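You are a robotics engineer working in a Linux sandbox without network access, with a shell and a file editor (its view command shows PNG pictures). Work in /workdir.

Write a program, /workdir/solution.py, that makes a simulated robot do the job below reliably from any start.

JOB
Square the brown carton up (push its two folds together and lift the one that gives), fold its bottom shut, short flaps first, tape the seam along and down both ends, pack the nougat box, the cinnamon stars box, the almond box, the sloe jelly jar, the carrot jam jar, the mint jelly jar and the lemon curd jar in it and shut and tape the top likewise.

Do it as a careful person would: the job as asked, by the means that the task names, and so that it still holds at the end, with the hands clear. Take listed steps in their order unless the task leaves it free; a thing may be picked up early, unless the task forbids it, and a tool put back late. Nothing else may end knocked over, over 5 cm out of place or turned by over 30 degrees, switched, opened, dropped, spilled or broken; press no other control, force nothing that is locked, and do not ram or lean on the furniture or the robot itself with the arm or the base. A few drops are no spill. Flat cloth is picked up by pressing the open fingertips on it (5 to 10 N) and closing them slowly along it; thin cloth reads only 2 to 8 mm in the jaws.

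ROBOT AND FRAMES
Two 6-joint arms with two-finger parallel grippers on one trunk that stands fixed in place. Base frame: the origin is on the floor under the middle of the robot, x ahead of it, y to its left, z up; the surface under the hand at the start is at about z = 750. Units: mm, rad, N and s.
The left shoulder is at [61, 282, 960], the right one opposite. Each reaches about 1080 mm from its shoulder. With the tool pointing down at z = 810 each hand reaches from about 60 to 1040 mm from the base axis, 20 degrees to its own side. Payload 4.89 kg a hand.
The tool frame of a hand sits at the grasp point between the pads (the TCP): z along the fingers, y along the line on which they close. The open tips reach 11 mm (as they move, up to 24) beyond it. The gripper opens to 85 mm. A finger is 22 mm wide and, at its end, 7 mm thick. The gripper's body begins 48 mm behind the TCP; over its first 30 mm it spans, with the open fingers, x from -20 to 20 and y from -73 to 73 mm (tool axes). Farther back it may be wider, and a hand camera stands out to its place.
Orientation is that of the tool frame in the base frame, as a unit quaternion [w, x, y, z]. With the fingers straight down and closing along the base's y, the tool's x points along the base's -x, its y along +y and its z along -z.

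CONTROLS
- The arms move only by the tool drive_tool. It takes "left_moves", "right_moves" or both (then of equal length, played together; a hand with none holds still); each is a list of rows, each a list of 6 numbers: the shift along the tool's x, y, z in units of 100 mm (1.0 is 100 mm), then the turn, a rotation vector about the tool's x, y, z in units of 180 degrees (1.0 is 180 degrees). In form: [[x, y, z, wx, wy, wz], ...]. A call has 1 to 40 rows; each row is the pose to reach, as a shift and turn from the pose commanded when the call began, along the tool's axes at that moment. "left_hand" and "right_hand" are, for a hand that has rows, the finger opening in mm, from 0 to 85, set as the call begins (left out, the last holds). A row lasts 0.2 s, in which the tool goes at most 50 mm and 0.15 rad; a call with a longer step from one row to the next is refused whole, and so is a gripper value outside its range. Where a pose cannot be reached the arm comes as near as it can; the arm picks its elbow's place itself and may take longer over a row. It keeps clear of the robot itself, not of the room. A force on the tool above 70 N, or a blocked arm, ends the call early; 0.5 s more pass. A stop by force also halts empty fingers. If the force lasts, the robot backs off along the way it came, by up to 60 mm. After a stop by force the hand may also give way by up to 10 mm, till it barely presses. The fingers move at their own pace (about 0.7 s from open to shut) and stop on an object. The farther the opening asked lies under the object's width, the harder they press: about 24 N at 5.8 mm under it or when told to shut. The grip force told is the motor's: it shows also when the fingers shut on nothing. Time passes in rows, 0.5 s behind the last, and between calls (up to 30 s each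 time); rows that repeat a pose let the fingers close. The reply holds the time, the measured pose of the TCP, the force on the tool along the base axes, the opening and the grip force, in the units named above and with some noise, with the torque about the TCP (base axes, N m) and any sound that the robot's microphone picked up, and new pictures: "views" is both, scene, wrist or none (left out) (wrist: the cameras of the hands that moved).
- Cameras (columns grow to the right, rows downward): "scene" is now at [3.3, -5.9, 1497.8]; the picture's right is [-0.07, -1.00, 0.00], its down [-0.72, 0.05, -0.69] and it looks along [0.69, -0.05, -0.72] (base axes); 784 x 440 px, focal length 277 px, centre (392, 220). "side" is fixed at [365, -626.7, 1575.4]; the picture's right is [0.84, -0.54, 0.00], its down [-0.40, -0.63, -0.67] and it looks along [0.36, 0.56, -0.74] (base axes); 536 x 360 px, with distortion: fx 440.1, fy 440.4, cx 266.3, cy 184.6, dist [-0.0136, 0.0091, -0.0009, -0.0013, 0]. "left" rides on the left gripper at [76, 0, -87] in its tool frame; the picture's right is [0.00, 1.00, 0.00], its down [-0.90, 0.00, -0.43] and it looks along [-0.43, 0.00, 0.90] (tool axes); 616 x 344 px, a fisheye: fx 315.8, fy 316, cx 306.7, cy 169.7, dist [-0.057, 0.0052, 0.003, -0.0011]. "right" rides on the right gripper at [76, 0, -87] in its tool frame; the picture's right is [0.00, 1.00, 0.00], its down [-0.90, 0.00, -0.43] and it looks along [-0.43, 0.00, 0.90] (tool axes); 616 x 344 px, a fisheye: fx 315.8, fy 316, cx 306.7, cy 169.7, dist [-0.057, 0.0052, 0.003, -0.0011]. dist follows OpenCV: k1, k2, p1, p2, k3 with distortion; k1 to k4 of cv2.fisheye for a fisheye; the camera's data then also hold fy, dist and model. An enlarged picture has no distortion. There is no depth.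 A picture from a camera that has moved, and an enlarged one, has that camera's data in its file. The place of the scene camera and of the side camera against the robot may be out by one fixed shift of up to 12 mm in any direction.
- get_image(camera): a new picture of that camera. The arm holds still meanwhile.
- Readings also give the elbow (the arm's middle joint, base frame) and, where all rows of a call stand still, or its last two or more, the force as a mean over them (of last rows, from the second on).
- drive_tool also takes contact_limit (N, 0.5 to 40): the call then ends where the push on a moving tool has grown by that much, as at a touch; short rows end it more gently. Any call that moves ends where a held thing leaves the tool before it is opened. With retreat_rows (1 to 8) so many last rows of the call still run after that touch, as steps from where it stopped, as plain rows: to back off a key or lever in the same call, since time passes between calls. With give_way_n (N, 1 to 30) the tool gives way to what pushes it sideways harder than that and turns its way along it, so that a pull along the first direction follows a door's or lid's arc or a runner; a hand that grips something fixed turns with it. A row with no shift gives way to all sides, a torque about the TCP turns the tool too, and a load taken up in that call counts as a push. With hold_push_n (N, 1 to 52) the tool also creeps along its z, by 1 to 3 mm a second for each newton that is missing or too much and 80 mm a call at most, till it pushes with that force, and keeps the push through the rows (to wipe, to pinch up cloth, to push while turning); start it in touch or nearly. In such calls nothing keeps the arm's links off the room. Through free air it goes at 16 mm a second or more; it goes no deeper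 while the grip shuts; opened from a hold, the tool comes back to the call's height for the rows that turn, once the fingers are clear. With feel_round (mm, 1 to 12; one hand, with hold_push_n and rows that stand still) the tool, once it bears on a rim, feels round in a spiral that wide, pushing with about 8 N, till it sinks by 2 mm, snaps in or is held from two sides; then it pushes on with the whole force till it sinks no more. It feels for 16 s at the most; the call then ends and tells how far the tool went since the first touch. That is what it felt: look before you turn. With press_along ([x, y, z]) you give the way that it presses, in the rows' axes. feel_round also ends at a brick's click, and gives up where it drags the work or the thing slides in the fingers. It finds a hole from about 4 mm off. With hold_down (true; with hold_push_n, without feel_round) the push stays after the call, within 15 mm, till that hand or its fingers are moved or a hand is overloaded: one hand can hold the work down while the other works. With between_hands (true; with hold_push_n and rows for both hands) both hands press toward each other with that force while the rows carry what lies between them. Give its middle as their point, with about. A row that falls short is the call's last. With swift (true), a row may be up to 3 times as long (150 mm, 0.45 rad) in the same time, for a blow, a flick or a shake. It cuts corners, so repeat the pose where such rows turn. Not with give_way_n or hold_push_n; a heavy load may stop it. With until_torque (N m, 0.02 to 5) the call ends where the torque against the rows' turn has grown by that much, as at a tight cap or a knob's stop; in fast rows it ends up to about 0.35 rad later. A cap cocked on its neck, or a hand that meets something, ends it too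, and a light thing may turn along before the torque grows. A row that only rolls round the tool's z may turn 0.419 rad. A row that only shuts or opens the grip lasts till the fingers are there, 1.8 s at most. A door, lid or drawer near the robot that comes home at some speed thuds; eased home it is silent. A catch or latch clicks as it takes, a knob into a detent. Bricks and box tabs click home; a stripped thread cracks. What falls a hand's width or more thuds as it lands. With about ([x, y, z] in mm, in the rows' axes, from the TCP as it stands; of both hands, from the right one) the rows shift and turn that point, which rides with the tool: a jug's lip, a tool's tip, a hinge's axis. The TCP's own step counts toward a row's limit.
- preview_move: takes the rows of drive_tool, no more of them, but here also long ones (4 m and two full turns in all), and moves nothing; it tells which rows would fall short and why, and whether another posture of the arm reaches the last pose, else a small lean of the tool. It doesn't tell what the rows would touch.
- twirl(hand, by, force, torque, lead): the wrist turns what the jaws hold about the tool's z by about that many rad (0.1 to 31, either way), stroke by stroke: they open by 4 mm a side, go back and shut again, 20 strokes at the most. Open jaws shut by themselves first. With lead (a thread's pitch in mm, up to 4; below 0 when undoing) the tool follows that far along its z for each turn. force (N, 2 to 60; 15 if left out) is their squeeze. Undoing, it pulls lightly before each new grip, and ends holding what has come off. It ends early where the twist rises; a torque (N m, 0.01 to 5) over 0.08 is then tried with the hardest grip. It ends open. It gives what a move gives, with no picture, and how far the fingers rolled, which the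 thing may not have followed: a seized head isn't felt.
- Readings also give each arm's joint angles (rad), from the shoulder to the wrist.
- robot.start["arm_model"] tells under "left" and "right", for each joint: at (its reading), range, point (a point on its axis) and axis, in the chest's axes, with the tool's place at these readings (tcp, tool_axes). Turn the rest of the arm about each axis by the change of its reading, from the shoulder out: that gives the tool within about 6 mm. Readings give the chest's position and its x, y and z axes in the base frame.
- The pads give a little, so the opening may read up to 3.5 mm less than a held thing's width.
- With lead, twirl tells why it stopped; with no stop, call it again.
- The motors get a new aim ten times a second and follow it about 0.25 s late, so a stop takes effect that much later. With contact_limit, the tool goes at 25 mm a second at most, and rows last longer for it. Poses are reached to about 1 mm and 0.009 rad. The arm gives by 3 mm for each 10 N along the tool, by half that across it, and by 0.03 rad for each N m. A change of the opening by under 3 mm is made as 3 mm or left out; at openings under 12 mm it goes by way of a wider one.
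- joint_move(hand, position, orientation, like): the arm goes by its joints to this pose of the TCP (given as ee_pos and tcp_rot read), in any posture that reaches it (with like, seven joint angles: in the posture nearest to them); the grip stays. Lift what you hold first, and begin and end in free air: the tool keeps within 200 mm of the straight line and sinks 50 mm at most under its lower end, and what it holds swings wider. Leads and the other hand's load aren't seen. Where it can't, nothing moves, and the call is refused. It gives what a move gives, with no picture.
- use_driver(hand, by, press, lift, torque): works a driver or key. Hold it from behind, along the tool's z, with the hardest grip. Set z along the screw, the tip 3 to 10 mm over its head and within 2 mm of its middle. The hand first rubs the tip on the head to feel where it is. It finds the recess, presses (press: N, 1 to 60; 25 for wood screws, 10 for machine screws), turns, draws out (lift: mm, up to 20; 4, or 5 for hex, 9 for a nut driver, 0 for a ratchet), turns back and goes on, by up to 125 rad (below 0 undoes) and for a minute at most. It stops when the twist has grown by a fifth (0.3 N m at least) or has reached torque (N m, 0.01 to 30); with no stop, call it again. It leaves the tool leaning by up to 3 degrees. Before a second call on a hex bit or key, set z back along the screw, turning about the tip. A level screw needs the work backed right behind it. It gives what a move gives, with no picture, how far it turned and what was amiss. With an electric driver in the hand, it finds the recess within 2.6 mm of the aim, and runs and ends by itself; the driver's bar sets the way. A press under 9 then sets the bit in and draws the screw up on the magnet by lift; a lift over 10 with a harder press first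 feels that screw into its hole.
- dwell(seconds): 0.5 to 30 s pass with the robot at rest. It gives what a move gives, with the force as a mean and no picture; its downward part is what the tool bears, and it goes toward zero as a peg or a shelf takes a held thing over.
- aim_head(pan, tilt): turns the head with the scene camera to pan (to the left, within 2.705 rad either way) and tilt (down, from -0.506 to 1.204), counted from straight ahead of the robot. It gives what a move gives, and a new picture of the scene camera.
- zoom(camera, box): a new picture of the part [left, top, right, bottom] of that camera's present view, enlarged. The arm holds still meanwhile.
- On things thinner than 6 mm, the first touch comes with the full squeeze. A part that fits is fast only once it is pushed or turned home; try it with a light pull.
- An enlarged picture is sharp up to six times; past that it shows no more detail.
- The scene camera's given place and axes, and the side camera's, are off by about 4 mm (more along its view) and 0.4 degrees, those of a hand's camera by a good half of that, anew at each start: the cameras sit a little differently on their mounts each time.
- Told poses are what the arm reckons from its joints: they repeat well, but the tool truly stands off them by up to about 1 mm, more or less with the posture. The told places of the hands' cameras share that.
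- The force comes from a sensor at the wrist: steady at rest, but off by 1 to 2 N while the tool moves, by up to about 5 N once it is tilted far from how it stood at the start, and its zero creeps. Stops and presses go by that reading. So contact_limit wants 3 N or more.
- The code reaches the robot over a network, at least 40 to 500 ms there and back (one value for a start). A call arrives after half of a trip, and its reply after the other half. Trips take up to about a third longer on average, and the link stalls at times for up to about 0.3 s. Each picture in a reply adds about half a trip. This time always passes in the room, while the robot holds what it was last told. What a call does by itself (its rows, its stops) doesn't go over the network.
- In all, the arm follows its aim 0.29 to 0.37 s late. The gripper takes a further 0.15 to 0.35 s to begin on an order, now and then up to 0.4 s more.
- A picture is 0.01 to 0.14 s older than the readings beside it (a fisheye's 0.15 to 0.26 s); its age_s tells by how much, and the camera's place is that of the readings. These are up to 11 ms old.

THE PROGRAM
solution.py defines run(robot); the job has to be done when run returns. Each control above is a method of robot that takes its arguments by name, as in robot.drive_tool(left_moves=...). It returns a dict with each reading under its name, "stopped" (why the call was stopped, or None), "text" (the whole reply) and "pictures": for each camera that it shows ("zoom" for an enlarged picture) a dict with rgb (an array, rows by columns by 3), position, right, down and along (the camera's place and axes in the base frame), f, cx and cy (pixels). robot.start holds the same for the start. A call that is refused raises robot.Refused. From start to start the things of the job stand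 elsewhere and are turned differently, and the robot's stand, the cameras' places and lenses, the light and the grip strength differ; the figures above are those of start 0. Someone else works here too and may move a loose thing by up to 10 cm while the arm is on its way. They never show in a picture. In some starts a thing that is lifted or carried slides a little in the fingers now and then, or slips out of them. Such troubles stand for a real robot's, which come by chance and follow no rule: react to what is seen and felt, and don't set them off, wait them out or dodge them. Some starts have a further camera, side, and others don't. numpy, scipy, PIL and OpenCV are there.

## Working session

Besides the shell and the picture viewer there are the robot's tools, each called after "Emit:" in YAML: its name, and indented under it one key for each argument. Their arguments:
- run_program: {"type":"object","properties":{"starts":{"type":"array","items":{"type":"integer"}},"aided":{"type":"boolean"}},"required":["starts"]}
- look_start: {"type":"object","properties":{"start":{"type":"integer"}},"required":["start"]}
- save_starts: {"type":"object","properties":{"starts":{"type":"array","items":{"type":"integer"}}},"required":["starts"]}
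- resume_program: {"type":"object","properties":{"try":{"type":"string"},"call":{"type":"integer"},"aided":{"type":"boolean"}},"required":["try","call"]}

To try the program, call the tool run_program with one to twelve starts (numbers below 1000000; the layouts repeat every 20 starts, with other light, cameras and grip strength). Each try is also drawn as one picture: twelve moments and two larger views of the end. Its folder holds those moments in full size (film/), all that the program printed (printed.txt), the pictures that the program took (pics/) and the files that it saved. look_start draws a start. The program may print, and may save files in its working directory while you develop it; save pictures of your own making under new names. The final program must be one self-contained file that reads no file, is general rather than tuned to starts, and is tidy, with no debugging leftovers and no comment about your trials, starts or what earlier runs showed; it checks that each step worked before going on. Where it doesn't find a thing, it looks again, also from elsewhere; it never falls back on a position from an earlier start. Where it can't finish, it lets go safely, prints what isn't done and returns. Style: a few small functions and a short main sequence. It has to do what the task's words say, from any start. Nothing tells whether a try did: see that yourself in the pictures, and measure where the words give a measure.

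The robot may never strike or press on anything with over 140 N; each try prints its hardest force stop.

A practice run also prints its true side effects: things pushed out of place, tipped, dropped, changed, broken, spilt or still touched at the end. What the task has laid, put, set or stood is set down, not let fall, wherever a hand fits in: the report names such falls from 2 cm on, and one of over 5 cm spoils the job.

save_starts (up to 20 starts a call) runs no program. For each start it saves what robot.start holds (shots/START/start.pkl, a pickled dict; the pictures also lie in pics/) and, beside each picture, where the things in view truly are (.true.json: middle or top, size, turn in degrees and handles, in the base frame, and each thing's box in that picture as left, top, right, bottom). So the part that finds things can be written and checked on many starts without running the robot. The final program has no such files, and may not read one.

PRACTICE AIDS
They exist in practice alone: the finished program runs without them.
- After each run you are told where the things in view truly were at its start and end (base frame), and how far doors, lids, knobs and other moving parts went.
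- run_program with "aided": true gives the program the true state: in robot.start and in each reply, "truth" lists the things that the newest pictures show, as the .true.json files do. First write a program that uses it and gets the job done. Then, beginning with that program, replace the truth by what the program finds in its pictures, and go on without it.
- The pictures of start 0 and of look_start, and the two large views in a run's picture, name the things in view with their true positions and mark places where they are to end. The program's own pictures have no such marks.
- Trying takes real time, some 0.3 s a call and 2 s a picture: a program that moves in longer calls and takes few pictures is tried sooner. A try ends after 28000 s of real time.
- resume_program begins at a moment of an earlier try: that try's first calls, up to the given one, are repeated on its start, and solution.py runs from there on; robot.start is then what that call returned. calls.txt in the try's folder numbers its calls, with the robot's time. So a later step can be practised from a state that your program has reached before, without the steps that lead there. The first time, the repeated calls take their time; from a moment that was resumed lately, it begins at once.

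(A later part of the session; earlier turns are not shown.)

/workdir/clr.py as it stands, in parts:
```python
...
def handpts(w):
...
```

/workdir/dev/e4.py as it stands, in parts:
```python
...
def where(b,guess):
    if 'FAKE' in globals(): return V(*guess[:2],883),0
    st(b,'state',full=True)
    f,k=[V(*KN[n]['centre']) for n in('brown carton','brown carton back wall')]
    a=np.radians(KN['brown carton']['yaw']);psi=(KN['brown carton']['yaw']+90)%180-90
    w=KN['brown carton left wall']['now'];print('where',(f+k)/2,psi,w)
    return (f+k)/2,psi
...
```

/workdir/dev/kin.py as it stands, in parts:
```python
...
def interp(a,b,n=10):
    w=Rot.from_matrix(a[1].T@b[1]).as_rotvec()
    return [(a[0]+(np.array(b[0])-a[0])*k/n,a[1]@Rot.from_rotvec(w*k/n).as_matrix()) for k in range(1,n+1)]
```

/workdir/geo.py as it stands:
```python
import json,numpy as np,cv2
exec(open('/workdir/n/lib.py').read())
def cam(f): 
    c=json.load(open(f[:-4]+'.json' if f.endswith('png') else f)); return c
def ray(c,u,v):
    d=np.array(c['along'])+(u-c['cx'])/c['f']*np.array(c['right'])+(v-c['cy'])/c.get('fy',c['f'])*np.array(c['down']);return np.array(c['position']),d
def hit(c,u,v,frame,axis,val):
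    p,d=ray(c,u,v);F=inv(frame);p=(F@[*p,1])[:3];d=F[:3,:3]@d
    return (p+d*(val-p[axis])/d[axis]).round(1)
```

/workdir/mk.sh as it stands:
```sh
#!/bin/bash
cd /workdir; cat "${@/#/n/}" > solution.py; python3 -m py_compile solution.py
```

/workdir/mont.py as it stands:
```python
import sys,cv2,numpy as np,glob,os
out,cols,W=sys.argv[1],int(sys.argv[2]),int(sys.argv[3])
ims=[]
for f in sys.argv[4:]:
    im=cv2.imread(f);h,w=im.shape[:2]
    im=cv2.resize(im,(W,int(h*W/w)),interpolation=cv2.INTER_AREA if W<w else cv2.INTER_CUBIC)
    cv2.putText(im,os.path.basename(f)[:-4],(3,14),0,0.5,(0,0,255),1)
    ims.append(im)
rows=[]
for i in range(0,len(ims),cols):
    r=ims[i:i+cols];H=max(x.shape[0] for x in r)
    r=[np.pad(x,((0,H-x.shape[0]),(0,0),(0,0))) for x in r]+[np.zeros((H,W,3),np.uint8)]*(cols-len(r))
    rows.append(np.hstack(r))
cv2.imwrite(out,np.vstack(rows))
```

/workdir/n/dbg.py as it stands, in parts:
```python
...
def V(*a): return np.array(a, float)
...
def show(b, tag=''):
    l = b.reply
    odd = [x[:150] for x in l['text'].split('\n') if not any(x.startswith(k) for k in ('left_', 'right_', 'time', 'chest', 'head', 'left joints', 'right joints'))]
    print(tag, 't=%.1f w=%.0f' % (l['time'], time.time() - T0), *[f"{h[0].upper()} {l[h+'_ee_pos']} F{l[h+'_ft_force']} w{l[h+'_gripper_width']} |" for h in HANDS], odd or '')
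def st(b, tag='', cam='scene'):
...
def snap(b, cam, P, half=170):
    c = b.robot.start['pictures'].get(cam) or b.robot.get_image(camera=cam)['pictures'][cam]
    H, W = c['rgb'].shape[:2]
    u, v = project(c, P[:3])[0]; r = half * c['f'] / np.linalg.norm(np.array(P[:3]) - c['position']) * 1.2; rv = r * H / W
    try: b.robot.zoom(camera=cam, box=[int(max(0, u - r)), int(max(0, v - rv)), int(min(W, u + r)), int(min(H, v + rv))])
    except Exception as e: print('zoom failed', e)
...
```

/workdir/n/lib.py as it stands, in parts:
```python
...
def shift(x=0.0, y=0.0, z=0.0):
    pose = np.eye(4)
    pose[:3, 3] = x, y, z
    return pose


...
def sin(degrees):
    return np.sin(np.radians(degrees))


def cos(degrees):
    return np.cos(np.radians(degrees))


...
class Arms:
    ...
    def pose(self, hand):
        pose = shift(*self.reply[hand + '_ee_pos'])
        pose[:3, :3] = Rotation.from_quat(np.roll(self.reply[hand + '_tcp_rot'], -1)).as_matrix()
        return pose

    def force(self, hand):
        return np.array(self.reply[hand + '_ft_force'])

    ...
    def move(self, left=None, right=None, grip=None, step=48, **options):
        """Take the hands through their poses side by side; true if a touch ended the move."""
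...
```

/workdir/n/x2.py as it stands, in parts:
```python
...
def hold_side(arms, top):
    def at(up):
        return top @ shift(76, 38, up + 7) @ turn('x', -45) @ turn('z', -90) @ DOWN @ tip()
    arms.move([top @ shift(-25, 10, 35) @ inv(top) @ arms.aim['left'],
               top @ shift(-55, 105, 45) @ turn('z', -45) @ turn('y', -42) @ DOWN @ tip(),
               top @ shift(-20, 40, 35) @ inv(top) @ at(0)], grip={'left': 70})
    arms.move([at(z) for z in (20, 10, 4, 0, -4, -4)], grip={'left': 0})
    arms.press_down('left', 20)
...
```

View /workdir/v/a.png

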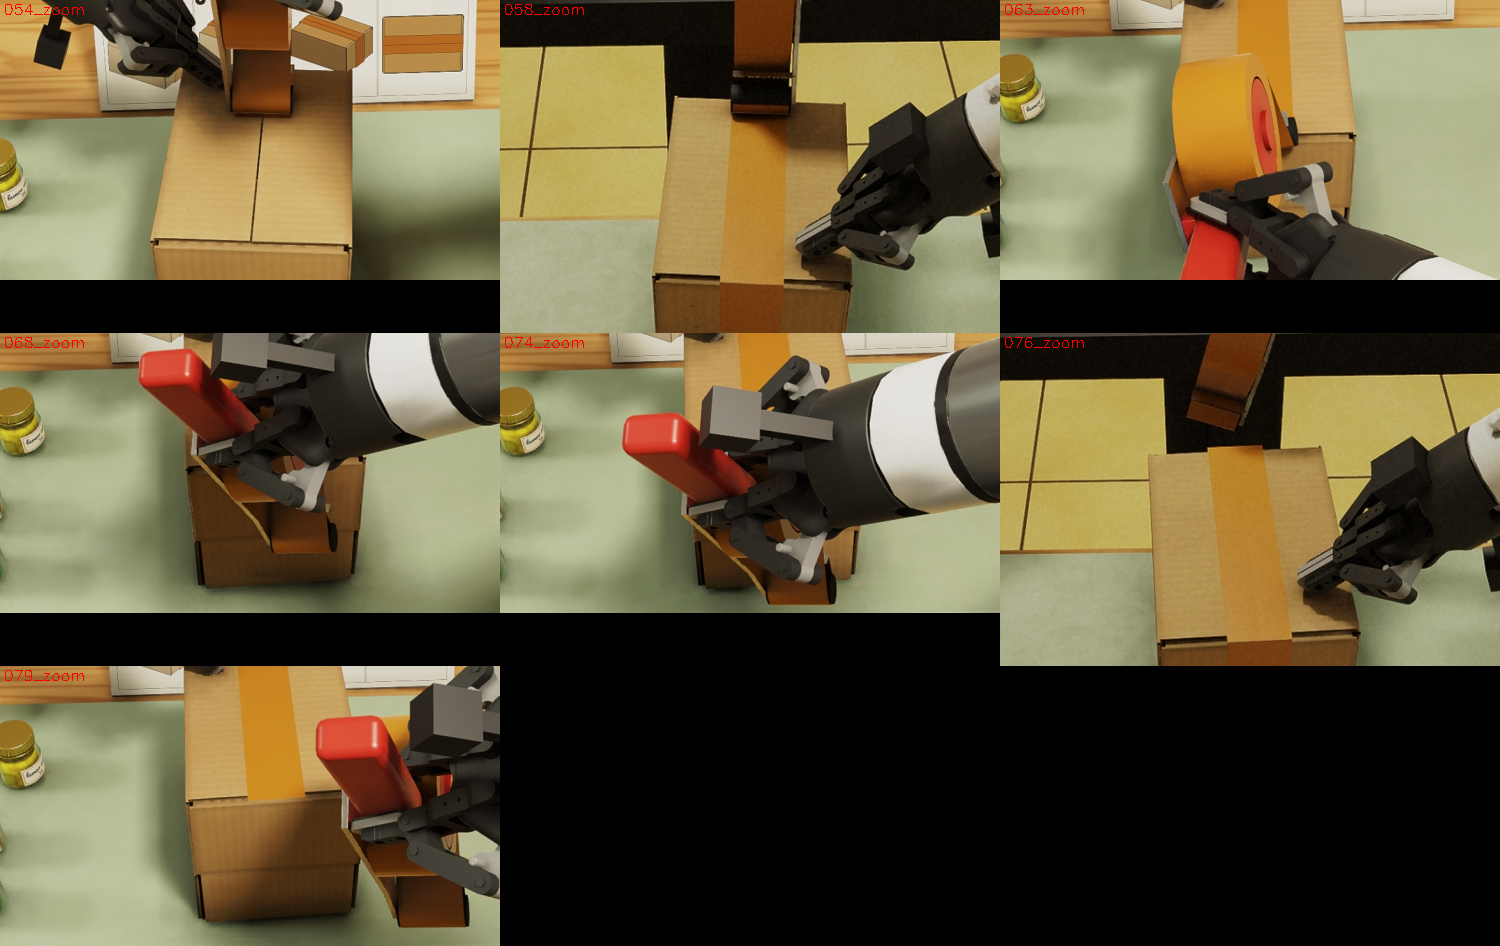

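```bash
cd /workdir; python3 - <<'E'
s=open('n/x2.py').read()
s=s[:s.index("    A = 108")]+'''    def bear(pose, normal, depth, give):
        normal = top[:3, :3] @ V(*normal); free = arms.force('right') @ normal
        for _ in range(3):
            arms.move(right=[pose(depth)] * 2, step=8)
            missing = 7 - (arms.force('right') @ normal - free); show(arms, ' bear %.1f %.1f' % (depth, 7 - missing))
            depth += give * missing
            if abs(missing) < 2: break
        return depth
    A = 108
    arms.move(right=[shift(0, -90, 0) @ G(130, 60, 60), G(140, 10, 85), G(132, -50, A), G(132, -50, A)]); show(arms, 'ready')
    d = bear(lambda d: G(121.3 - d, -50, A), (1, 0, 0), 11, 1.5); u = 121.3 - d
    arms.move(right=[G(*p) for p in ((u, -38, A), (u, -26, A), (u, -14, 104), (u, -5, 100), (u + 3, 2, 95), (u + 8, 10, 88), (u + 5, 16, 80), (u - 3, 17, 71), (u - 11, 16, 62), (u - 11, 16, 62))]); show(arms, 'corner')
    snap(arms, 'side', c + V(90, 0, -10), 80)
    d = bear(lambda d: G(u - 11, 12.3 - d, 62), (0, 0, 1), 5, .7); w = 12.3 - d
    arms.move(right=[G(x, w, 62) for x in (90, 75, 60, 48, 38, 38)]); show(arms, 'top'); snap(arms, 'side', c + V(90, 0, -10), 80)
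    hold_side(arms, top); show(arms, 'side')
    e = u - 110.8 - 109
    arms.move(right=[G(x, np.interp(a, [35, 62], [w - 3.5, w]), a) for x, a in zip(np.linspace(28, -95, 8), np.linspace(60, 35, 8))]
        + [G(e + x, w + y, 35) for x, y in ((5, -3.5), (-1, -3), (-6, 1), (-12, 4), (-17, 1), (-19, -6), (-18, -14), (-18, -14))]); st(arms, 'round'); snap(arms, 'scene', c + V(-100, 0, 0), 100)
    d = bear(lambda d: G(e - 12.3 + d, -6, 35), (-1, 0, 0), 4, .7); u = e - 12.3 + d
    arms.move(right=[G(u, w, 35) for w in (-12, -22, -32, -42, -50, -50)]); st(arms, 'tail'); snap(arms, 'scene', c + V(-100, 0, 0), 100)
    for a in (41, 46, 51, 56, 62):
        arms.move(right=[G(u + (a - 35) * .1 - max(0, a - 48) * .45, -50, a)] * 2); show(arms, 'tilt %d' % a)
    for x in (-10, -20, -35, -60):
        arms.move(right=G(u + x, -50, 62), step=10); show(arms, 'away %d' % x)
    arms.move(right=shift(0, -120, 0) @ G(-190, 20, 62), step=40); st(arms, 'off'); snap(arms, 'scene', c + V(-100, 0, 0), 100); snap(arms, 'side', c + V(90, 0, -10), 80)
'''
open('n/x2.py','w').write(s)
s=open('n/dbg.py').read()
s=s.replace("b.robot.start['pictures'].get(cam) or b.robot.get_image(camera=cam)['pictures'][cam]","CAMS.get(cam) or b.robot.start['pictures'].get(cam) or b.robot.get_image(camera=cam)['pictures'][cam]; CAMS[cam] = c").replace("KN = {}","KN = {}; CAMS = {}")
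open('n/dbg.py','w').write(s)
E
./mk.sh lib.py dbg.py open.py shut.py x2.py
```

```text
(no output)
```

Emit:
resume_program:
  try: "021_start14"
  call: 28
  aided: true

```text
start 14: the program ran to its end; ended at 127 s after 36 calls; force stops 0; side effects: pc carton back bottom is still touched; pc gun is still touched; picture: runs/024_start14/film.png
truly, at the start (base frame, mm): brown carton middle [649.0, 102.0, 764.0], turned -90.0 degrees; nougat box middle [612.0, -365.0, 792.0], turned 34.0 degrees; brown carton inside top [607.0, 102.0, 838.0], turned -90.0 degrees; cinnamon stars box middle [745.0, -366.0, 792.0], turned -90.0 degrees; almond box middle [811.0, -367.0, 792.0], turned -90.0 degrees; sloe jelly jar middle [827.0, 370.0, 794.0], turned 162.0 degrees; carrot jam jar middle [615.0, 295.0, 794.0], turned -74.0 degrees; mint jelly jar middle [539.0, 282.0, 794.0], turned 78.0 degrees; lemon curd jar middle [718.0, 270.0, 794.0], turned -20.0 degrees; red tape gun middle [651.0, -240.0, 791.0], turned 3.0 degrees; brown carton right bottom flap middle [567.0, -76.0, 766.0], turned to -0.0 degrees (shut 90.0, open 0.0); brown carton left wall middle [649.0, 134.0, 770.0], turned to 2.0 degrees (shut 90.0, open 0.0); brown carton left top flap middle [730.0, 134.0, 770.0], turned to 0.0 degrees (shut 90.0, open 0.0); brown carton back bottom flap middle [563.0, -43.0, 773.0], turned to 0.0 degrees (shut 90.0, open 0.0); brown carton right wall middle [648.0, -76.0, 766.0], turned to 2.0 degrees (shut 90.0, open 0.0); brown carton left bottom flap middle [568.0, 135.0, 770.0], turned to 0.0 degrees (shut 90.0, open 0.0)
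truly, at the end (base frame, mm): brown carton middle [598.0, -69.0, 883.0], turned -4.0 degrees; nougat box middle [612.0, -365.0, 792.0], turned 34.0 degrees; brown carton inside top [603.0, 6.0, 926.0], turned -4.0 degrees; cinnamon stars box middle [745.0, -366.0, 792.0], turned -90.0 degrees; almond box middle [811.0, -367.0, 792.0], turned -90.0 degrees; sloe jelly jar middle [827.0, 370.0, 794.0], turned 162.0 degrees; carrot jam jar middle [615.0, 295.0, 794.0], turned -74.0 degrees; mint jelly jar middle [539.0, 282.0, 794.0], turned 78.0 degrees; lemon curd jar middle [718.0, 270.0, 794.0], turned -20.0 degrees; brown carton right bottom flap middle [673.0, 1.0, 928.0], turned to 90.0 degrees (shut 90.0, open 0.0); red tape gun middle [391.0, -96.0, 1102.0], turned -6.0 degrees; brown carton back bottom flap middle [605.0, 43.0, 931.0], turned to 90.3 degrees (shut 90.0, open 0.0); brown carton right wall middle [710.0, -1.0, 883.0], turned to 89.9 degrees (shut 90.0, open 0.0); brown carton back wall middle [608.0, 80.0, 883.0], turned to 90.1 degrees (shut 90.0, open 0.0); brown carton front bottom flap middle [600.0, -32.0, 931.0], turned to 90.3 degrees (shut 90.0, open 0.0); brown carton left bottom flap middle [533.0, 10.0, 928.0], turned to 90.0 degrees (shut 90.0, open 0.0)
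truly, parts that move: brown carton right bottom flap turns from 90 (shut) to 0 (open) degrees: -0 at the start, -0 to 90 on the way, 90 at the end; brown carton left wall turns from 90 (shut) to 0 (open) degrees: 2 at the start, 2 to 89.9 on the way, 89.9 at the end; brown carton left top flap turns from 90 (shut) to 0 (open) degrees: 0 at the start, -0.7 to 0 on the way, -0.7 at the end; brown carton back bottom flap turns from 90 (shut) to 0 (open) degrees: 0 at the start, 0 to 90.3 on the way, 90.3 at the end; brown carton right wall turns from 90 (shut) to 0 (open) degrees: 2 at the start, 2 to 89.9 on the way, 89.9 at the end; brown carton left bottom flap turns from 90 (shut) to 0 (open) degrees: 0 at the start, 0 to 90 on the way, 90 at the end; brown carton front bottom flap turns from 90 (shut) to 0 (open) degrees: 90.3 at the start, 90.3 to 90.3 on the way, 90.3 at the end; brown carton back wall turns from 90 (shut) to 0 (open) degrees: 90.2 at the start, 90.1 to 90.2 on the way, 90.1 at the end
 | ['heard: rip']
side t=103.4 w=260 L [683.1, 55.2, 957.3] F[0.0, -0.8, 19.4] w0.0 | R [578.4, 7.5, 1129.7] F[-1.6, 3.4, 4.4] w22.0 | 
round t=107.4 w=299 L [683.1, 55.3, 957.3] F[-0.2, -1.2, 20.5] w0.0 | R [335.1, 29.1, 1066.1] F[-3.4, 3.5, -4.2] w22.0 | ['heard: rip, rip']
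      carton[595, -68, 883] y-5 t90 carton inside[601, 6, 926] y-5 t rbf=90 red tape gun[388, 25, 1050] y-5.0 t90 Kbf=90 rw=90 Kw=90 fbf=90 lbf=90
 bear 4.0 2.2 t=109.2 w=315 L [683.1, 55.3, 957.3] F[0.1, -1.0, 20.4] w0.0 | R [344.1, 28.6, 1066.2] F[-5.6, 3.6, -4.4] w22.0 | 
 bear 7.4 4.9 t=110.5 w=323 L [683.2, 55.3, 957.3] F[0.5, -1.2, 20.4] w0.0 | R [346.4, 28.7, 1065.9] F[-8.3, 4.0, -3.5] w22.0 | ['heard: rip']
 bear 8.8 5.1 t=111.7 w=332 L [683.4, 55.3, 957.3] F[0.8, -1.5, 20.3] w0.0 | R [347.0, 28.1, 1065.7] F[-8.5, 4.1, -3.9] w22.0 | 
tail t=113.7 w=345 L [683.6, 55.4, 957.3] F[1.8, -1.6, 19.9] w0.0 | R [348.6, 27.6, 1021.9] F[-8.9, 4.0, -3.2] w22.4 | ['heard: rip']
      carton[597, -68, 883] y-4 t90 carton inside[602, 6, 926] y-4 t rbf=90 red tape gun[400, 23, 1004] y-5.0 t91 Kbf=90 rw=90 Kw=90 fbf=90 lbf=90
tilt 41 t=115.3 w=361 L [683.8, 55.3, 957.2] F[1.7, -1.5, 20.2] w0.0 | R [365.0, 26.9, 1035.2] F[-7.6, 4.4, -5.1] w22.4 | 
tilt 46 t=116.5 w=371 L [684.0, 55.3, 957.2] F[2.6, -1.1, 20.2] w0.0 | R [379.1, 25.3, 1045.3] F[-7.4, 4.0, -5.7] w22.4 | ['heard: snap']
tilt 51 t=117.7 w=381 L [684.0, 55.3, 957.2] F[2.6, -1.2, 20.2] w0.0 | R [392.3, 24.3, 1054.7] F[-9.0, 3.6, -5.1] w22.4 | 
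tilt 56 t=118.9 w=392 L [684.1, 55.3, 957.2] F[3.0, -1.5, 20.3] w0.0 | R [405.9, 23.0, 1062.7] F[-7.9, 4.3, -4.5] w22.4 | 
tilt 62 t=120.1 w=403 L [684.1, 55.3, 957.2] F[3.5, -1.8, 19.6] w0.0 | R [421.8, 21.8, 1072.7] F[-11.2, 4.3, 1.8] w22.4 | 
away -10 t=121.2 w=414 L [684.2, 55.3, 957.2] F[3.1, -1.5, 20.1] w0.0 | R [418.2, 21.5, 1070.7] F[-4.2, 3.6, -2.4] w22.4 | 
away -20 t=122.2 w=421 L [684.2, 55.3, 957.2] F[2.9, -1.4, 20.1] w0.0 | R [408.8, 21.9, 1070.9] F[-1.4, 3.2, -3.7] w22.4 | 
away -35 t=123.4 w=431 L [684.1, 55.3, 957.2] F[2.6, -1.3, 20.6] w0.0 | R [394.1, 23.6, 1070.4] F[-1.6, 2.7, -3.3] w22.4 | 
away -60 t=124.8 w=443 L [684.1, 55.4, 957.2] F[2.4, -1.3, 20.2] w0.0 | R [369.1, 25.8, 1070.9] F[-2.4, 2.7, -3.6] w22.4 | 
off t=126.5 w=457 L [684.0, 55.4, 957.2] F[2.1, -0.4, 20.2] w0.0 | R [351.8, -92.7, 1140.0] F[-2.2, 3.5, -4.0] w22.4 | 
      carton[598, -69, 883] y-4 t90 carton inside[603, 6, 926] y-4 t rbf=90 red tape gun[391, -96, 1102] y-6.0 t90 Kbf=90 rw=90 Kw=90 fbf=90 lbf=90
```

```bash
cd /workdir; python3 mont.py v/a.png 3 500 runs/024_start14/pics/*zoom.png; head -12 runs/024_start14/printed.txt | cut -c1-200
```

```text
standing [602.   7. 883.] -5.0
gun t=83.7 w=78 L [529.8, 14.1, 953.7] F[2.0, -1.3, 16.8] w58.1 | R [601.4, -299.2, 971.2] F[-3.5, 0.1, -6.4] w22.0 | 
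ready t=89.1 w=130 L [529.7, 13.8, 953.7] F[1.4, -0.3, 17.0] w58.1 | R [825.5, -13.1, 1057.2] F[-0.5, 2.8, -1.8] w22.0 | 
 bear 11.0 6.2 t=90.7 w=142 L [529.6, 13.8, 953.7] F[1.4, -0.2, 17.2] w58.1 | R [806.2, -11.9, 1057.9] F[5.7, 2.6, -1.3] w22.0 | 
corner t=93.9 w=173 L [529.5, 13.8, 953.7] F[1.4, 0.1, 17.1] w58.5 | R [639.1, 2.0, 1136.4] F[-1.7, 3.4, -3.2] w22.0 | ['heard: rip']
 bear 5.0 6.7 t=95.7 w=190 L [529.5, 13.8, 953.7] F[1.7, -0.1, 16.9] w58.1 | R [638.9, 2.4, 1130.4] F[-3.1, 3.6, 3.5] w22.0 | ['heard: rip']
top t=97.7 w=209 L [529.4, 13.8, 953.7] F[1.5, -0.1, 16.6] w58.1 | R [578.9, 7.5, 1129.9] F[-1.1, 2.9, 3.1] w22.0 | ['heard: rip']
side t=103.4 w=260 L [683.1, 55.2, 957.3] F[0.0, -0.8, 19.4] w0.0 | R [578.4, 7.5, 1129.7] F[-1.6, 3.4, 4.4] w22.0 | 
round t=107.4 w=299 L [683.1, 55.3, 957.3] F[-0.2, -1.2, 20.5] w0.0 | R [335.1, 29.1, 1066.1] F[-3.4, 3.5, -4.2] w22.0 | ['heard: rip, rip']
      carton[595, -68, 883] y-5 t90 carton inside[601, 6, 926] y-5 t rbf=90 red tape gun[388, 25, 1050] y-5.0 t90 Kbf=90 rw=90 Kw=90 fbf=90 lbf=90
 bear 4.0 2.2 t=109.2 w=315 L [683.1, 55.3, 957.3] F[0.1, -1.0, 20.4] w0.0 | R [344.1, 28.6, 1066.2] F[-5.6, 3.6, -4.4] w22.0 | 
 bear 7.4 4.9 t=110.5 w=323 L [683.2, 55.3, 957.3] F[0.5, -1.2, 20.4] w0.0 | R [346.4, 28.7, 1065.9] F[-8.3, 4.0, -3.5] w22.0 | ['heard: rip']
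```

View /workdir/v/a.png

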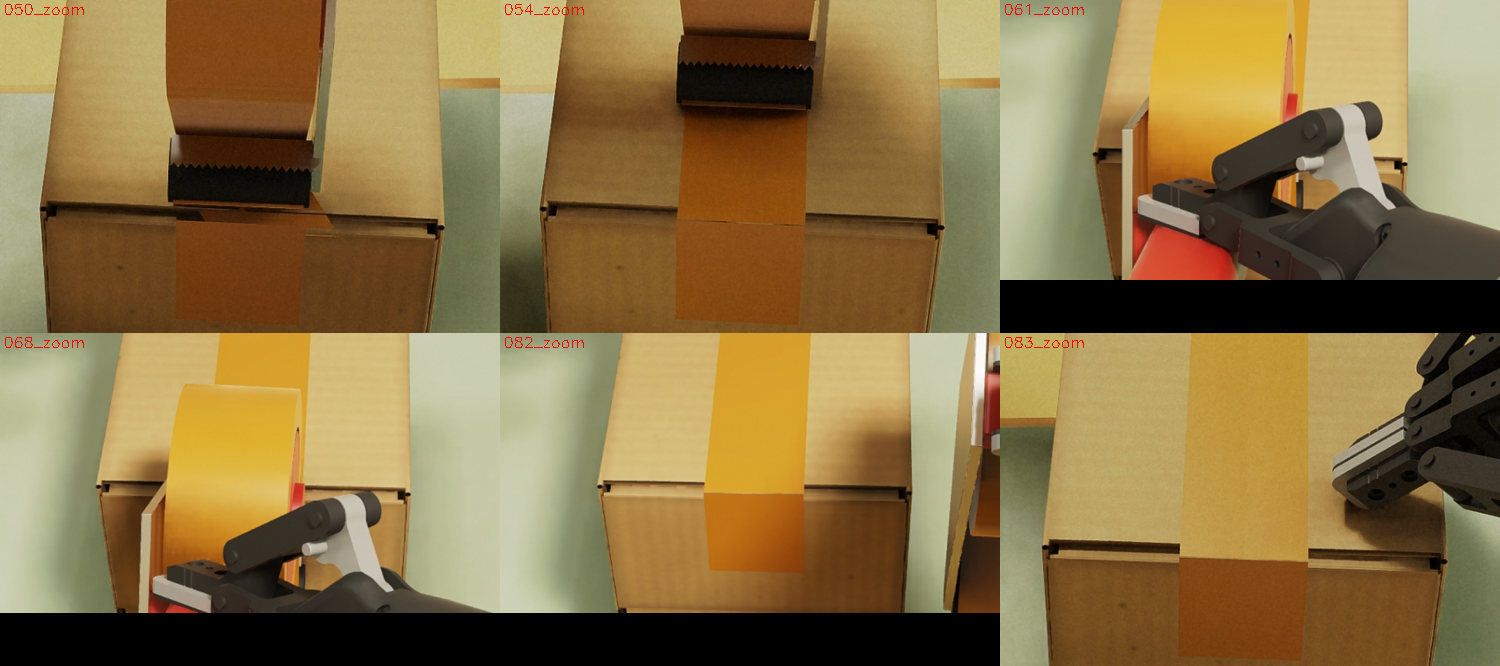

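```bash
cd /workdir; cat > gaps.py <<'E'
import json,numpy as np
exec(open('/workdir/n/lib.py').read())
def things(n):
    T={}
    import glob
    for f in glob.glob(f'/workdir/shots/{n}/pics/000_*.true.json'):
        for t in json.load(open(f))['things']: T[t['name']]=t
    return T
if __name__=='__main__':
  for n in range(20):
    T=things(n);o=np.array(T['brown carton inside']['top'])-[613,137,838]
    print(n,o[:2].astype(int),' '.join('%s(%d,%d%s)'%(k[:3],*(np.array(T[k]['centre'])-o)[:2],',%d'%(T[k]['yaw']%180) if 'jar' not in k else '') for k in ('nougat box','cinnamon stars box','almond box','sloe jelly jar','carrot jam jar','mint jelly jar','lemon curd jar','red tape gun') if k in T), [k for k in T if 'carton' not in k and 'box' not in k and 'jar' not in k and k not in('red tape gun','parcel work board')], 'side' if __import__('os').path.exists(f'shots/{n}/pics/000_side.png') else '')
E
python3 gaps.py
cat > packopt.py <<'E'
import sys
exec(open('/workdir/clr.py').read())
rng=np.random.default_rng(int(sys.argv[1]))
def hull(w):
    H=handpts(w); return H[H[:,2]>-160]
HB,HJ=hull(43),hull(59)
def foot(k,p):
    if k<3:
        s=np.array([(a,b) for a in np.linspace(-31,31,7) for b in(-17,17)]+[(a,b) for a in(-31,31) for b in(-6,6)])
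    else: t=np.arange(24)*np.pi/12;s=25*np.c_[np.cos(t),np.sin(t)]
    c,n=cos(p[2]),sin(p[2]);return s@np.array([[c,n],[-n,c]])+p[:2]
def sd(k,p,X):
    d=X-p[:2]
    if k>=3: return np.hypot(*d.T)-25
    c,n=cos(p[2]),sin(p[2]);d=np.abs(d@np.array([[c,-n],[n,c]]))-[31,17]
    return np.hypot(*np.maximum(d,0).T)+np.minimum(d.max(1),0)
def hand(k,p):
    H=HB if k<3 else HJ;c,s=cos(p[3]),sin(p[3]);x=-H[:,0];z=-H[:,2]
    x,z=c*x+s*z,-s*x+c*z;c,n=cos(p[2]),sin(p[2])
    return np.c_[c*x-n*H[:,1]+p[0],n*x+c*H[:,1]+p[1],z+(827 if k<3 else 831)]
wall=lambda X:np.minimum(105-np.abs(X[:,0]),72.5-np.abs(X[:,1]))
def terms(P):
    out=[]
    for k,p in enumerate(P):
        X=hand(k,p);F=foot(k,p);L=X[X[:,2]<850]
        out+=[np.maximum(wall(X),X[:,2]-935).min()-1,wall(F).min()]
        for j in range(k):
            out+=[np.maximum(sd(j,P[j],L[:,:2]),L[:,2]-834).min()+2,min(sd(j,P[j],F).min(),sd(k,p,foot(j,P[j])).min())]
    return np.array(out)
def cost(v,T):
    P=v.reshape(7,4);t=terms(P);return T*np.log(np.exp(-(t-t.min())/T).sum())-t.min()+np.maximum(np.abs(P[:,3])-30,0).sum()
from scipy.optimize import minimize
import time
t0=time.time();best=[]
while time.time()-t0<480:
    P=np.zeros((7,4))
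    spots=np.array([(-70,-38),(-70,38),(70,-38),(70,38),(0,-42),(0,0),(0,42)],float)
    if rng.random()<.6: spots=np.array([(-75,-38),(-75,38),(-20,40),(-20,-40),(25,0),(72,-40),(72,40)],float);spots=spots[rng.permutation(7)]
    else: spots=spots[[4,6,5,0,1,2,3]]
    P[:,:2]=spots+rng.normal(0,5,(7,2))
    for k in range(7):
        c=[(np.maximum(wall(X),X[:,2]-935).min()+rng.normal(0,4),a,t) for a in range(0,360,15) for t in(-30,-15,0,15,30) for X in[hand(k,np.array([*P[k,:2],a,t]))]]
        P[k,2:]=max(c)[1:]
    v=P.ravel()
    for T,it in((4,40),(1.2,50)):
        r=minimize(cost,v,args=(T,),method='L-BFGS-B',options=dict(maxiter=it,eps=.05,maxfun=2000));v=r.x
        if terms(v.reshape(7,4)).min()<-1: break
    m=terms(v.reshape(7,4)).min();best.append((m,v));
for m,v in sorted(best,key=lambda e:-e[0])[:3]: print(len(best),round(m,1),v.reshape(7,4).round().astype(int).tolist())
E
export OMP_NUM_THREADS=1; (python3 packopt.py 1 & python3 packopt.py 2; wait)
```

```text
0 [0 0] nou(594,-335,165) cin(753,-330,90) alm(819,-330,90) slo(831,365) car(630,303) min(750,404) lem(631,372) [] side
1 [ 50 -50] nou(663,-326,77) cin(597,-330,107) alm(819,-330,90) slo(829,291) car(831,406) min(554,366) lem(710,317) red(658,-204,3) [] side
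2 [-100   50] nou(618,-328,94) cin(822,-366,164) alm(682,-361,52) slo(734,382) car(561,349) min(672,283) lem(826,277) red(659,-204,3) [] side
3 [-100    0] nou(654,-358,146) cin(753,-330,90) alm(815,-362,73) slo(674,397) car(569,359) min(806,366) lem(792,292) red(658,-204,3) [] side
4 [-50 -50] nou(625,-334,121) cin(753,-351,62) alm(819,-330,90) slo(802,377) car(617,408) min(717,361) lem(813,292) red(658,-204,3) [] side
5 [-100  -50] nou(622,-358,99) cin(736,-353,94) alm(819,-330,90) slo(786,337) car(610,338) min(700,313) lem(811,200) red(658,-204,3) [] side
6 [0 0] nou(641,-360,74) cin(753,-330,90) alm(819,-330,90) slo(739,357) car(618,372) min(829,328) lem(566,293) red(658,-204,3) [] side
7 [-50 -50] nou(683,-369,8) cin(773,-369,165) alm(597,-343,32) slo(824,374) car(598,315) min(657,406) lem(741,306) red(658,-204,3) [] side
8 [0 0] nou(594,-329,45) cin(753,-330,90) alm(819,-330,90) slo(577,336) car(672,383) min(751,307) lem(827,354) red(658,-204,3) [] side
9 [-50 -50] nou(725,-342,107) cin(598,-368,40) alm(799,-339,70) slo(736,409) car(749,306) min(596,375) lem(835,327) red(658,-204,3) [] side
10 [-50 -50] nou(606,-362,80) cin(719,-362,48) alm(819,-330,90) slo(550,272) car(606,385) min(704,336) lem(792,398) red(658,-204,3) [] side
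11 [ -55 -112] nou(684,-331,90) cin(756,-355,61) alm(816,-332,90) slo(772,395) car(635,357) min(725,296) lem(804,283) red(656,-205,3) [] side
12 [-50 -50] nou(717,-368,79) cin(628,-365,64) alm(819,-330,90) slo(715,396) car(722,289) min(532,297) lem(612,359) red(658,-204,3) [] side
13 [0 0] nou(611,-325,37) cin(753,-330,90) alm(828,-367,14) slo(677,387) car(592,359) min(796,404) lem(746,303) red(658,-204,3) [] side
14 [ -6 -35] nou(618,-330,34) cin(751,-331,90) alm(817,-332,90) slo(833,405) car(621,330) min(545,317) lem(724,305) red(657,-205,3) [] side
15 [-100    0] nou(658,-320,21) cin(753,-330,90) alm(819,-330,90) slo(721,357) car(815,48) min(555,299) lem(820,301) red(659,-204,3) [] side
16 [-100  100] nou(593,-331,112) cin(707,-353,21) alm(819,-330,90) slo(804,294) car(660,386) min(546,337) lem(828,395) red(659,-204,3) [] side
17 [ -56 -105] nou(609,-358,3) cin(804,-14,107) alm(756,-321,12) slo(829,406) car(577,338) min(797,290) lem(675,372) red(657,-204,3) [] side
18 [-104   13] nou(684,-331,90) cin(750,-331,90) alm(819,-348,83) slo(798,344) car(578,321) min(682,377) lem(718,287) red(656,-204,3) ['coffee mill crank'] side
19 [-100    0] nou(607,-314,170) cin(734,-357,108) alm(819,-330,90) slo(759,302) car(737,379) min(639,406) lem(550,315) red(658,-204,3) [] side
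77 0.8 [[69, -36, 318, -30], [-65, -33, 219, -29], [-67, 34, 312, 30], [20, -5, 146, 6], [-1, 41, 291, 21], [-12, -46, 100, 20], [67, 26, 36, -30]]
77 0.5 [[68, 35, 224, 28], [-69, -36, 44, 28], [-10, -33, 118, 26], [-15, 43, 270, 26], [-67, 24, 142, -22], [63, -31, 135, 29], [22, 0, 0, -7]]
77 -0.3 [[-61, -22, 34, 30], [70, -37, 317, -29], [-17, 35, 311, 28], [23, -5, 141, 9], [67, 26, 36, -30], [-69, 25, 325, 27], [-12, -46, 96, 22]]
76 -0.2 [[-16, 35, 138, -28], [-70, 36, 139, -30], [70, -37, 135, 27], [-14, -35, 118, 23], [27, 0, -1, -1], [-68, -24, 215, -25], [65, 32, 225, 29]]
76 -0.2 [[69, -37, 316, -28], [-65, -28, 217, -27], [67, 34, 41, -30], [-15, -45, 92, 24], [-17, 42, 259, 24], [-68, 27, 141, -24], [18, 0, 180, 11]]
76 -0.8 [[-64, -26, 41, 30], [-19, 37, 269, 25], [-70, 37, 314, 28], [66, 33, 226, 29], [26, 4, 29, -6], [68, -29, 319, -25], [-9, -41, 108, 22]]
```

```bash
cd /workdir; cat > t2.py <<'E'
import sys
sys.argv=['',1]
exec(open('packopt.py').read().split('from scipy.optimize')[0])
for k in (3,):
  for y in (0,15,28,38):
    for x in (0,25,50,70):
        c=[]
        for a in range(0,360,10):
            for t in range(-40,41,5):
                X=hand(k,np.array([x,y,a,t]));d=np.maximum(wall(X),X[:,2]-935);c.append((round(d.min(),1),a,t,HJ[d.argmin()].tolist()))
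        print(k,x,y,max(c),max(e for e in c if abs(e[2])<=25)[:3])
E
python3 t2.py
```

```text
3 0 0 (np.float64(4.6), 310, 10, [94.7, 17.0, -93.6]) (np.float64(4.6), 310, 10)
3 25 0 (np.float64(4.6), 310, 10, [94.7, 17.0, -93.6]) (np.float64(4.6), 310, 10)
3 50 0 (np.float64(1.5), 180, 40, [-14.0, -71.0, -81.7]) (np.float64(1.5), 180, 25)
3 70 0 (np.float64(1.5), 180, 40, [-14.0, -71.0, -81.7]) (np.float64(1.5), 180, 25)
3 0 15 (np.float64(6.7), 320, 20, [-14.0, -71.0, -81.7]) (np.float64(6.7), 320, 20)
3 25 15 (np.float64(6.7), 220, 20, [-14.0, 71.0, -81.7]) (np.float64(6.7), 220, 20)
3 50 15 (np.float64(3.7), 230, 20, [-58.0, 14.0, -126.0]) (np.float64(3.7), 230, 20)
3 70 15 (np.float64(2.6), 30, -20, [-11.0, -36.5, 17.7]) (np.float64(2.6), 30, -20)
3 0 28 (np.float64(6.9), 310, 25, [88.6, 17.0, -81.0]) (np.float64(6.9), 310, 25)
3 25 28 (np.float64(6.9), 230, 25, [88.6, -17.0, -81.0]) (np.float64(6.9), 230, 25)
3 50 28 (np.float64(6.9), 230, 25, [88.6, -17.0, -81.0]) (np.float64(6.9), 230, 25)
3 70 28 (np.float64(-0.4), 210, 40, [14.0, -57.5, -31.9]) (np.float64(-1.8), 220, 25)
3 0 38 (np.float64(5.6), 290, 25, [11.0, 36.5, 17.7]) (np.float64(5.6), 290, 25)
3 25 38 (np.float64(5.6), 250, 25, [11.0, -36.5, 17.7]) (np.float64(5.6), 250, 25)
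3 50 38 (np.float64(1.1), 240, 25, [11.0, -36.5, 17.7]) (np.float64(1.1), 240, 25)
3 70 38 (np.float64(-5.3), 230, 35, [11.0, 36.5, 17.7]) (np.float64(-8.5), 230, 25)
```

```bash
cd /workdir; which gcc cc g++ clang; python3 -c "import numba" ; python3 - <<'E'
exec(open('geo.py').read())
f='runs/023_start14/pics/068_zoom.png';c=cam(f);im=cv2.imread(f);print(im.shape,c)
f2='runs/023_start14/pics/063_zoom.png'
cv2.imwrite('v/a.png',np.hstack([cv2.resize(im[60:220,0:110],None,fx=4,fy=4,interpolation=cv2.INTER_CUBIC),cv2.resize(cv2.imread('shots/0/pics/000_left.png')[120:280,280:420],None,fx=4,fy=4,interpolation=cv2.INTER_CUBIC)]))
E
```

```text
(440, 784, 3) {'position': [2.8, -3.2, 1497.2], 'right': [-0.0355, -0.9994, 0.0], 'down': [-0.7252, 0.0258, -0.6881], 'along': [0.6876, -0.0244, -0.7256], 'f': 1448.8, 'cx': 446.7, 'cy': 171.8, 'age_s': 0.031}which: no gcc in (/usr/local/sbin:/usr/local/bin:/usr/sbin:/usr/bin:/sbin:/bin)
which: no cc in (/usr/local/sbin:/usr/local/bin:/usr/sbin:/usr/bin:/sbin:/bin)
which: no g++ in (/usr/local/sbin:/usr/local/bin:/usr/sbin:/usr/bin:/sbin:/bin)
which: no clang in (/usr/local/sbin:/usr/local/bin:/usr/sbin:/usr/bin:/sbin:/bin)
Traceback (most recent call last):
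  File "<string>", line 1, in <module>
    import numba
ModuleNotFoundError: No module named 'numba'
```

View /workdir/v/a.png

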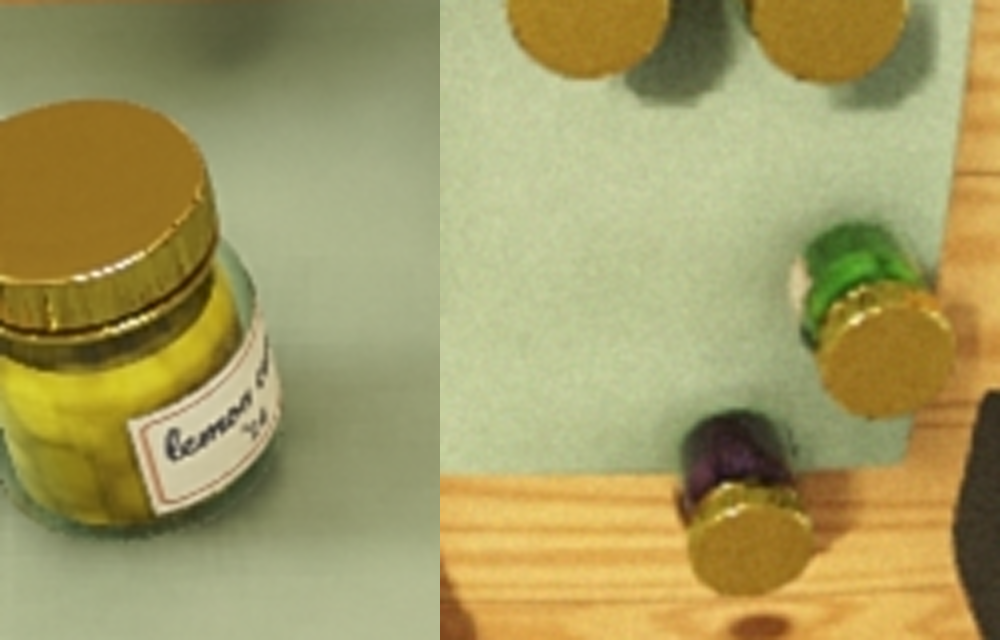

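```bash
cd /workdir; cat > packopt.py <<'E'
import sys,time
exec(open('/workdir/n/lib.py').read())
def hp(w):
    e=13*(w/85)**2;y=w/2;P=[]
    for s in(1,-1):
        for a in(-1,1):
            P+=[(11*a,s*(y+7),24-e),(11*a,s*(y+10),7-e),(11*a,s*(y+14),-13-e),(12*a,s*(y+21),-21-e*.6),(14*a,s*(y+28),-30-.3*e),(14*a,s*(62+13*w/85),-63-27*w/85)]
        P+=[(0,s*(y+7),24-e),(0,s*(y+10),7-e)]
    for s in(1,-1): P+=[(-58,14*s,-85),(-58,14*s,-126),(88.6,17*s,-81),(100.7,17*s,-106)]
    return np.array(P,np.float32)
H=[hp(40)]*3+[hp(48)]*4;ZT=[833]*3+[836]*4;TOP=[830]*3+[834]*4
LOW=[np.where(h[:,2]>-20)[0] for h in H]
BOX=np.array([(a,b) for a in(-31,-15,0,15,31) for b in(-17,17)]+[(-31,0),(31,0)],np.float32)
def sdbox(p,c,n,x,y):
    dx,dy=x-p[:,0:1],y-p[:,1:2];u=np.abs(c*dx+n*dy)-31;v=np.abs(c*dy-n*dx)-17
    return np.hypot(np.maximum(u,0),np.maximum(v,0))+np.minimum(np.maximum(u,v),0)
def terms(P,SL,SS):
    out=[];C=cos(P[:,:,2:3]);N=sin(P[:,:,2:3]);F=[]
    for k in range(7):
        p=P[:,k];c,n=C[:,k],N[:,k];h=H[k];ct,s=cos(p[:,3:4]),sin(p[:,3:4])
        x,z=-ct*h[:,0]-s*h[:,2],s*h[:,0]-ct*h[:,2]+ZT[k]
        X,Y=c*x-n*h[:,1]+p[:,0:1],n*x+c*h[:,1]+p[:,1:2]
        w=np.minimum((105-np.abs(X)+np.maximum(z-858,0)*np.tan(np.radians(SS))),72.5-np.abs(Y)+np.maximum(z-862,0)*np.tan(np.radians(SL)))
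        out.append(np.maximum(w,z-935).min(1))
        if k<3:
            fx,fy=c*BOX[:,0]-n*BOX[:,1]+p[:,0:1],n*BOX[:,0]+c*BOX[:,1]+p[:,1:2];F.append((fx,fy))
            out.append(np.minimum(105-np.abs(fx),72.5-np.abs(fy)).min(1))
        else: out.append(np.minimum(80-np.abs(p[:,0]),47.5-np.abs(p[:,1])))
        X,Y,z=X[:,LOW[k]],Y[:,LOW[k]],z[:,LOW[k]]
        for j in range(k):
            q=P[:,j]
            if j<3:
                d=sdbox(q,C[:,j],N[:,j],X,Y)
                g=sdbox(q,C[:,j],N[:,j],p[:,0:1],p[:,1:2])[:,0]-25 if k>=3 else np.minimum(sdbox(q,C[:,j],N[:,j],*F[k]).min(1),sdbox(p,c,n,*F[j]).min(1))
            else: d=np.hypot(X-q[:,0:1],Y-q[:,1:2])-22;g=np.hypot(*(p-q)[:,:2].T)-50
            out+=[np.maximum(d,z-TOP[j]).min(1)+1,g+1]
    return np.array(out).T
def cost(Vv,T,*a):
    P=Vv.reshape(-1,7,4).astype(np.float32);t=terms(P,*a);m=t.min(1)
    return T*np.log(np.exp(-(t-m[:,None])/T).sum(1))-m+np.maximum(np.abs(P[:,:,3])-TM,0).sum(1)
def solve(rng,*a):
    M=24
    P=np.zeros((M,7,4))
    for m in range(M):
        spots=[np.array([(0,-42),(0,42),(0,0),(-66,-33),(-66,33),(66,-33),(66,33)],float),np.array([(-70,-34),(-70,34),(-15,36),(-15,-36),(25,0),(70,-36),(70,36)],float),np.array([(-72,0),(72,0),(0,0),(-38,-36),(-38,36),(38,-36),(38,36)],float),np.array([(-60,-35),(0,-35),(60,-35),(-70,33),(-23,33),(23,33),(70,33)],float)][rng.integers(4)]
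        if rng.random()<.6: spots=spots[rng.permutation(7)]
        P[m,:,:2]=spots+rng.normal(0,4,(7,2))
        for k in range(7):
            P[m,k,2]=np.degrees(np.arctan2(*P[m,k,1::-1]))+rng.choice([0,180])+rng.normal(0,30);P[m,k,3]=-20*np.sign(cos(P[m,k,2])*P[m,k,0]+sin(P[m,k,2])*P[m,k,1])
    v=P.reshape(M,28);mom=0*v;sc=np.tile([1,1,2,1.5],7)
    for it in range(260):
        T=max(.5,5*.985**it);E=np.eye(28)*.2*sc
        c=cost(np.concatenate([v[:,None],v[:,None]+E],1),T,*a).reshape(M,29);g=(c[:,1:]-c[:,:1])/.2
        mom=.8*mom+g;v=v-mom*sc*T*.9
    m=terms(v.reshape(M,7,4),*a).min(1);i=m.argmax();return m[i],v[i]
TM=30
if __name__=='__main__':
    rng=np.random.default_rng(0)
    for a in eval(sys.argv[1]):
        t0=time.time();R=[];TM=a[2]
        while time.time()-t0<float(sys.argv[2]): R.append(solve(rng,*a[:2]))
        for m,v in sorted(R,key=lambda e:-e[0])[:2]: print(a,len(R),round(m,1),v.reshape(7,4).round().astype(int).tolist(),flush=True)
E
export OMP_NUM_THREADS=1; (python3 packopt.py "[(0,0,30),(0,0,40),(25,0,30)]" 100 & python3 packopt.py "[(25,25,30),(40,40,30),(40,40,0)]" 100; wait)
```

```text
(25, 25, 30) 33 5.7 [[-3, -35, -90, -12], [27, 32, 82, -1], [-27, 34, 272, 30], [-59, -35, 54, 15], [-74, 19, 155, -8], [49, -32, 136, 22], [73, 19, 193, 26]]
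(25, 25, 30) 33 5.6 [[-6, -36, 90, 21], [-28, 34, 92, -7], [-63, -33, -142, -30], [52, -39, -70, -16], [-74, 19, 156, -8], [74, 17, 13, -20], [19, 24, 205, 30]]
(0, 0, 30) 41 3.4 [[-4, -3, -155, -4], [-65, -35, 42, 30], [56, 33, 221, 30], [68, -18, 145, 20], [-69, 22, 145, -22], [-19, 43, 257, 28], [20, -43, 81, 27]]
(0, 0, 30) 41 3.0 [[17, 2, -31, 1], [-46, -34, 58, 23], [-43, 34, 311, 25], [59, 29, 36, -30], [-77, 0, 360, 30], [8, -44, 101, 20], [67, -30, -38, -29]]
(0, 0, 40) 37 3.0 [[64, 27, 213, 39], [-3, 0, 361, 23], [-65, 33, 142, -36], [-1, 44, 266, 27], [62, -30, -34, -37], [1, -45, 90, 23], [-66, -27, 38, 27]]
(0, 0, 40) 37 2.9 [[-70, -1, 360, 20], [66, -8, -22, -16], [-4, -3, 129, 13], [-29, -44, 79, 19], [-39, 44, 281, 29], [37, -45, 99, 29], [26, 43, 257, 19]]
(40, 40, 30) 36 6.1 [[25, -34, -90, -16], [-1, 34, 90, -17], [-28, -32, 80, 21], [-74, -18, 10, 24], [-60, 37, 113, -23], [73, -19, 166, 15], [58, 36, 241, 15]]
(40, 40, 30) 36 5.7 [[-6, -32, 54, 19], [-28, 33, 92, -15], [-64, -33, 38, 29], [74, 17, 200, 6], [55, -39, -75, -18], [19, 25, 207, 21], [-74, 20, 157, -8]]
(25, 0, 30) 33 5.5 [[61, -33, 139, 27], [-1, -1, 146, 12], [-60, 33, 141, -29], [20, 41, 80, -7], [72, 21, 16, -29], [-24, -42, 82, 20], [-75, -20, 10, 30]]
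(25, 0, 30) 33 5.0 [[-26, 32, 267, 19], [-65, -33, -139, -27], [26, 26, 87, 2], [73, 20, 192, 30], [54, -35, -53, -23], [-73, 22, 160, -21], [-6, -42, -76, -17]]
(40, 40, 0) 37 4.1 [[-70, 3, 180, -1], [-19, 36, 92, 0], [33, 33, 78, 1], [-56, -43, -91, -1], [0, -23, 109, 0], [75, 11, 11, -1], [54, -43, -73, 1]]
(40, 40, 0) 37 3.9 [[20, 31, 63, -2], [52, -27, 128, 0], [-5, -36, -91, 0], [-31, 42, 106, -1], [75, 18, 18, 0], [-75, 9, 172, 0], [-57, -42, -90, 1]]
```

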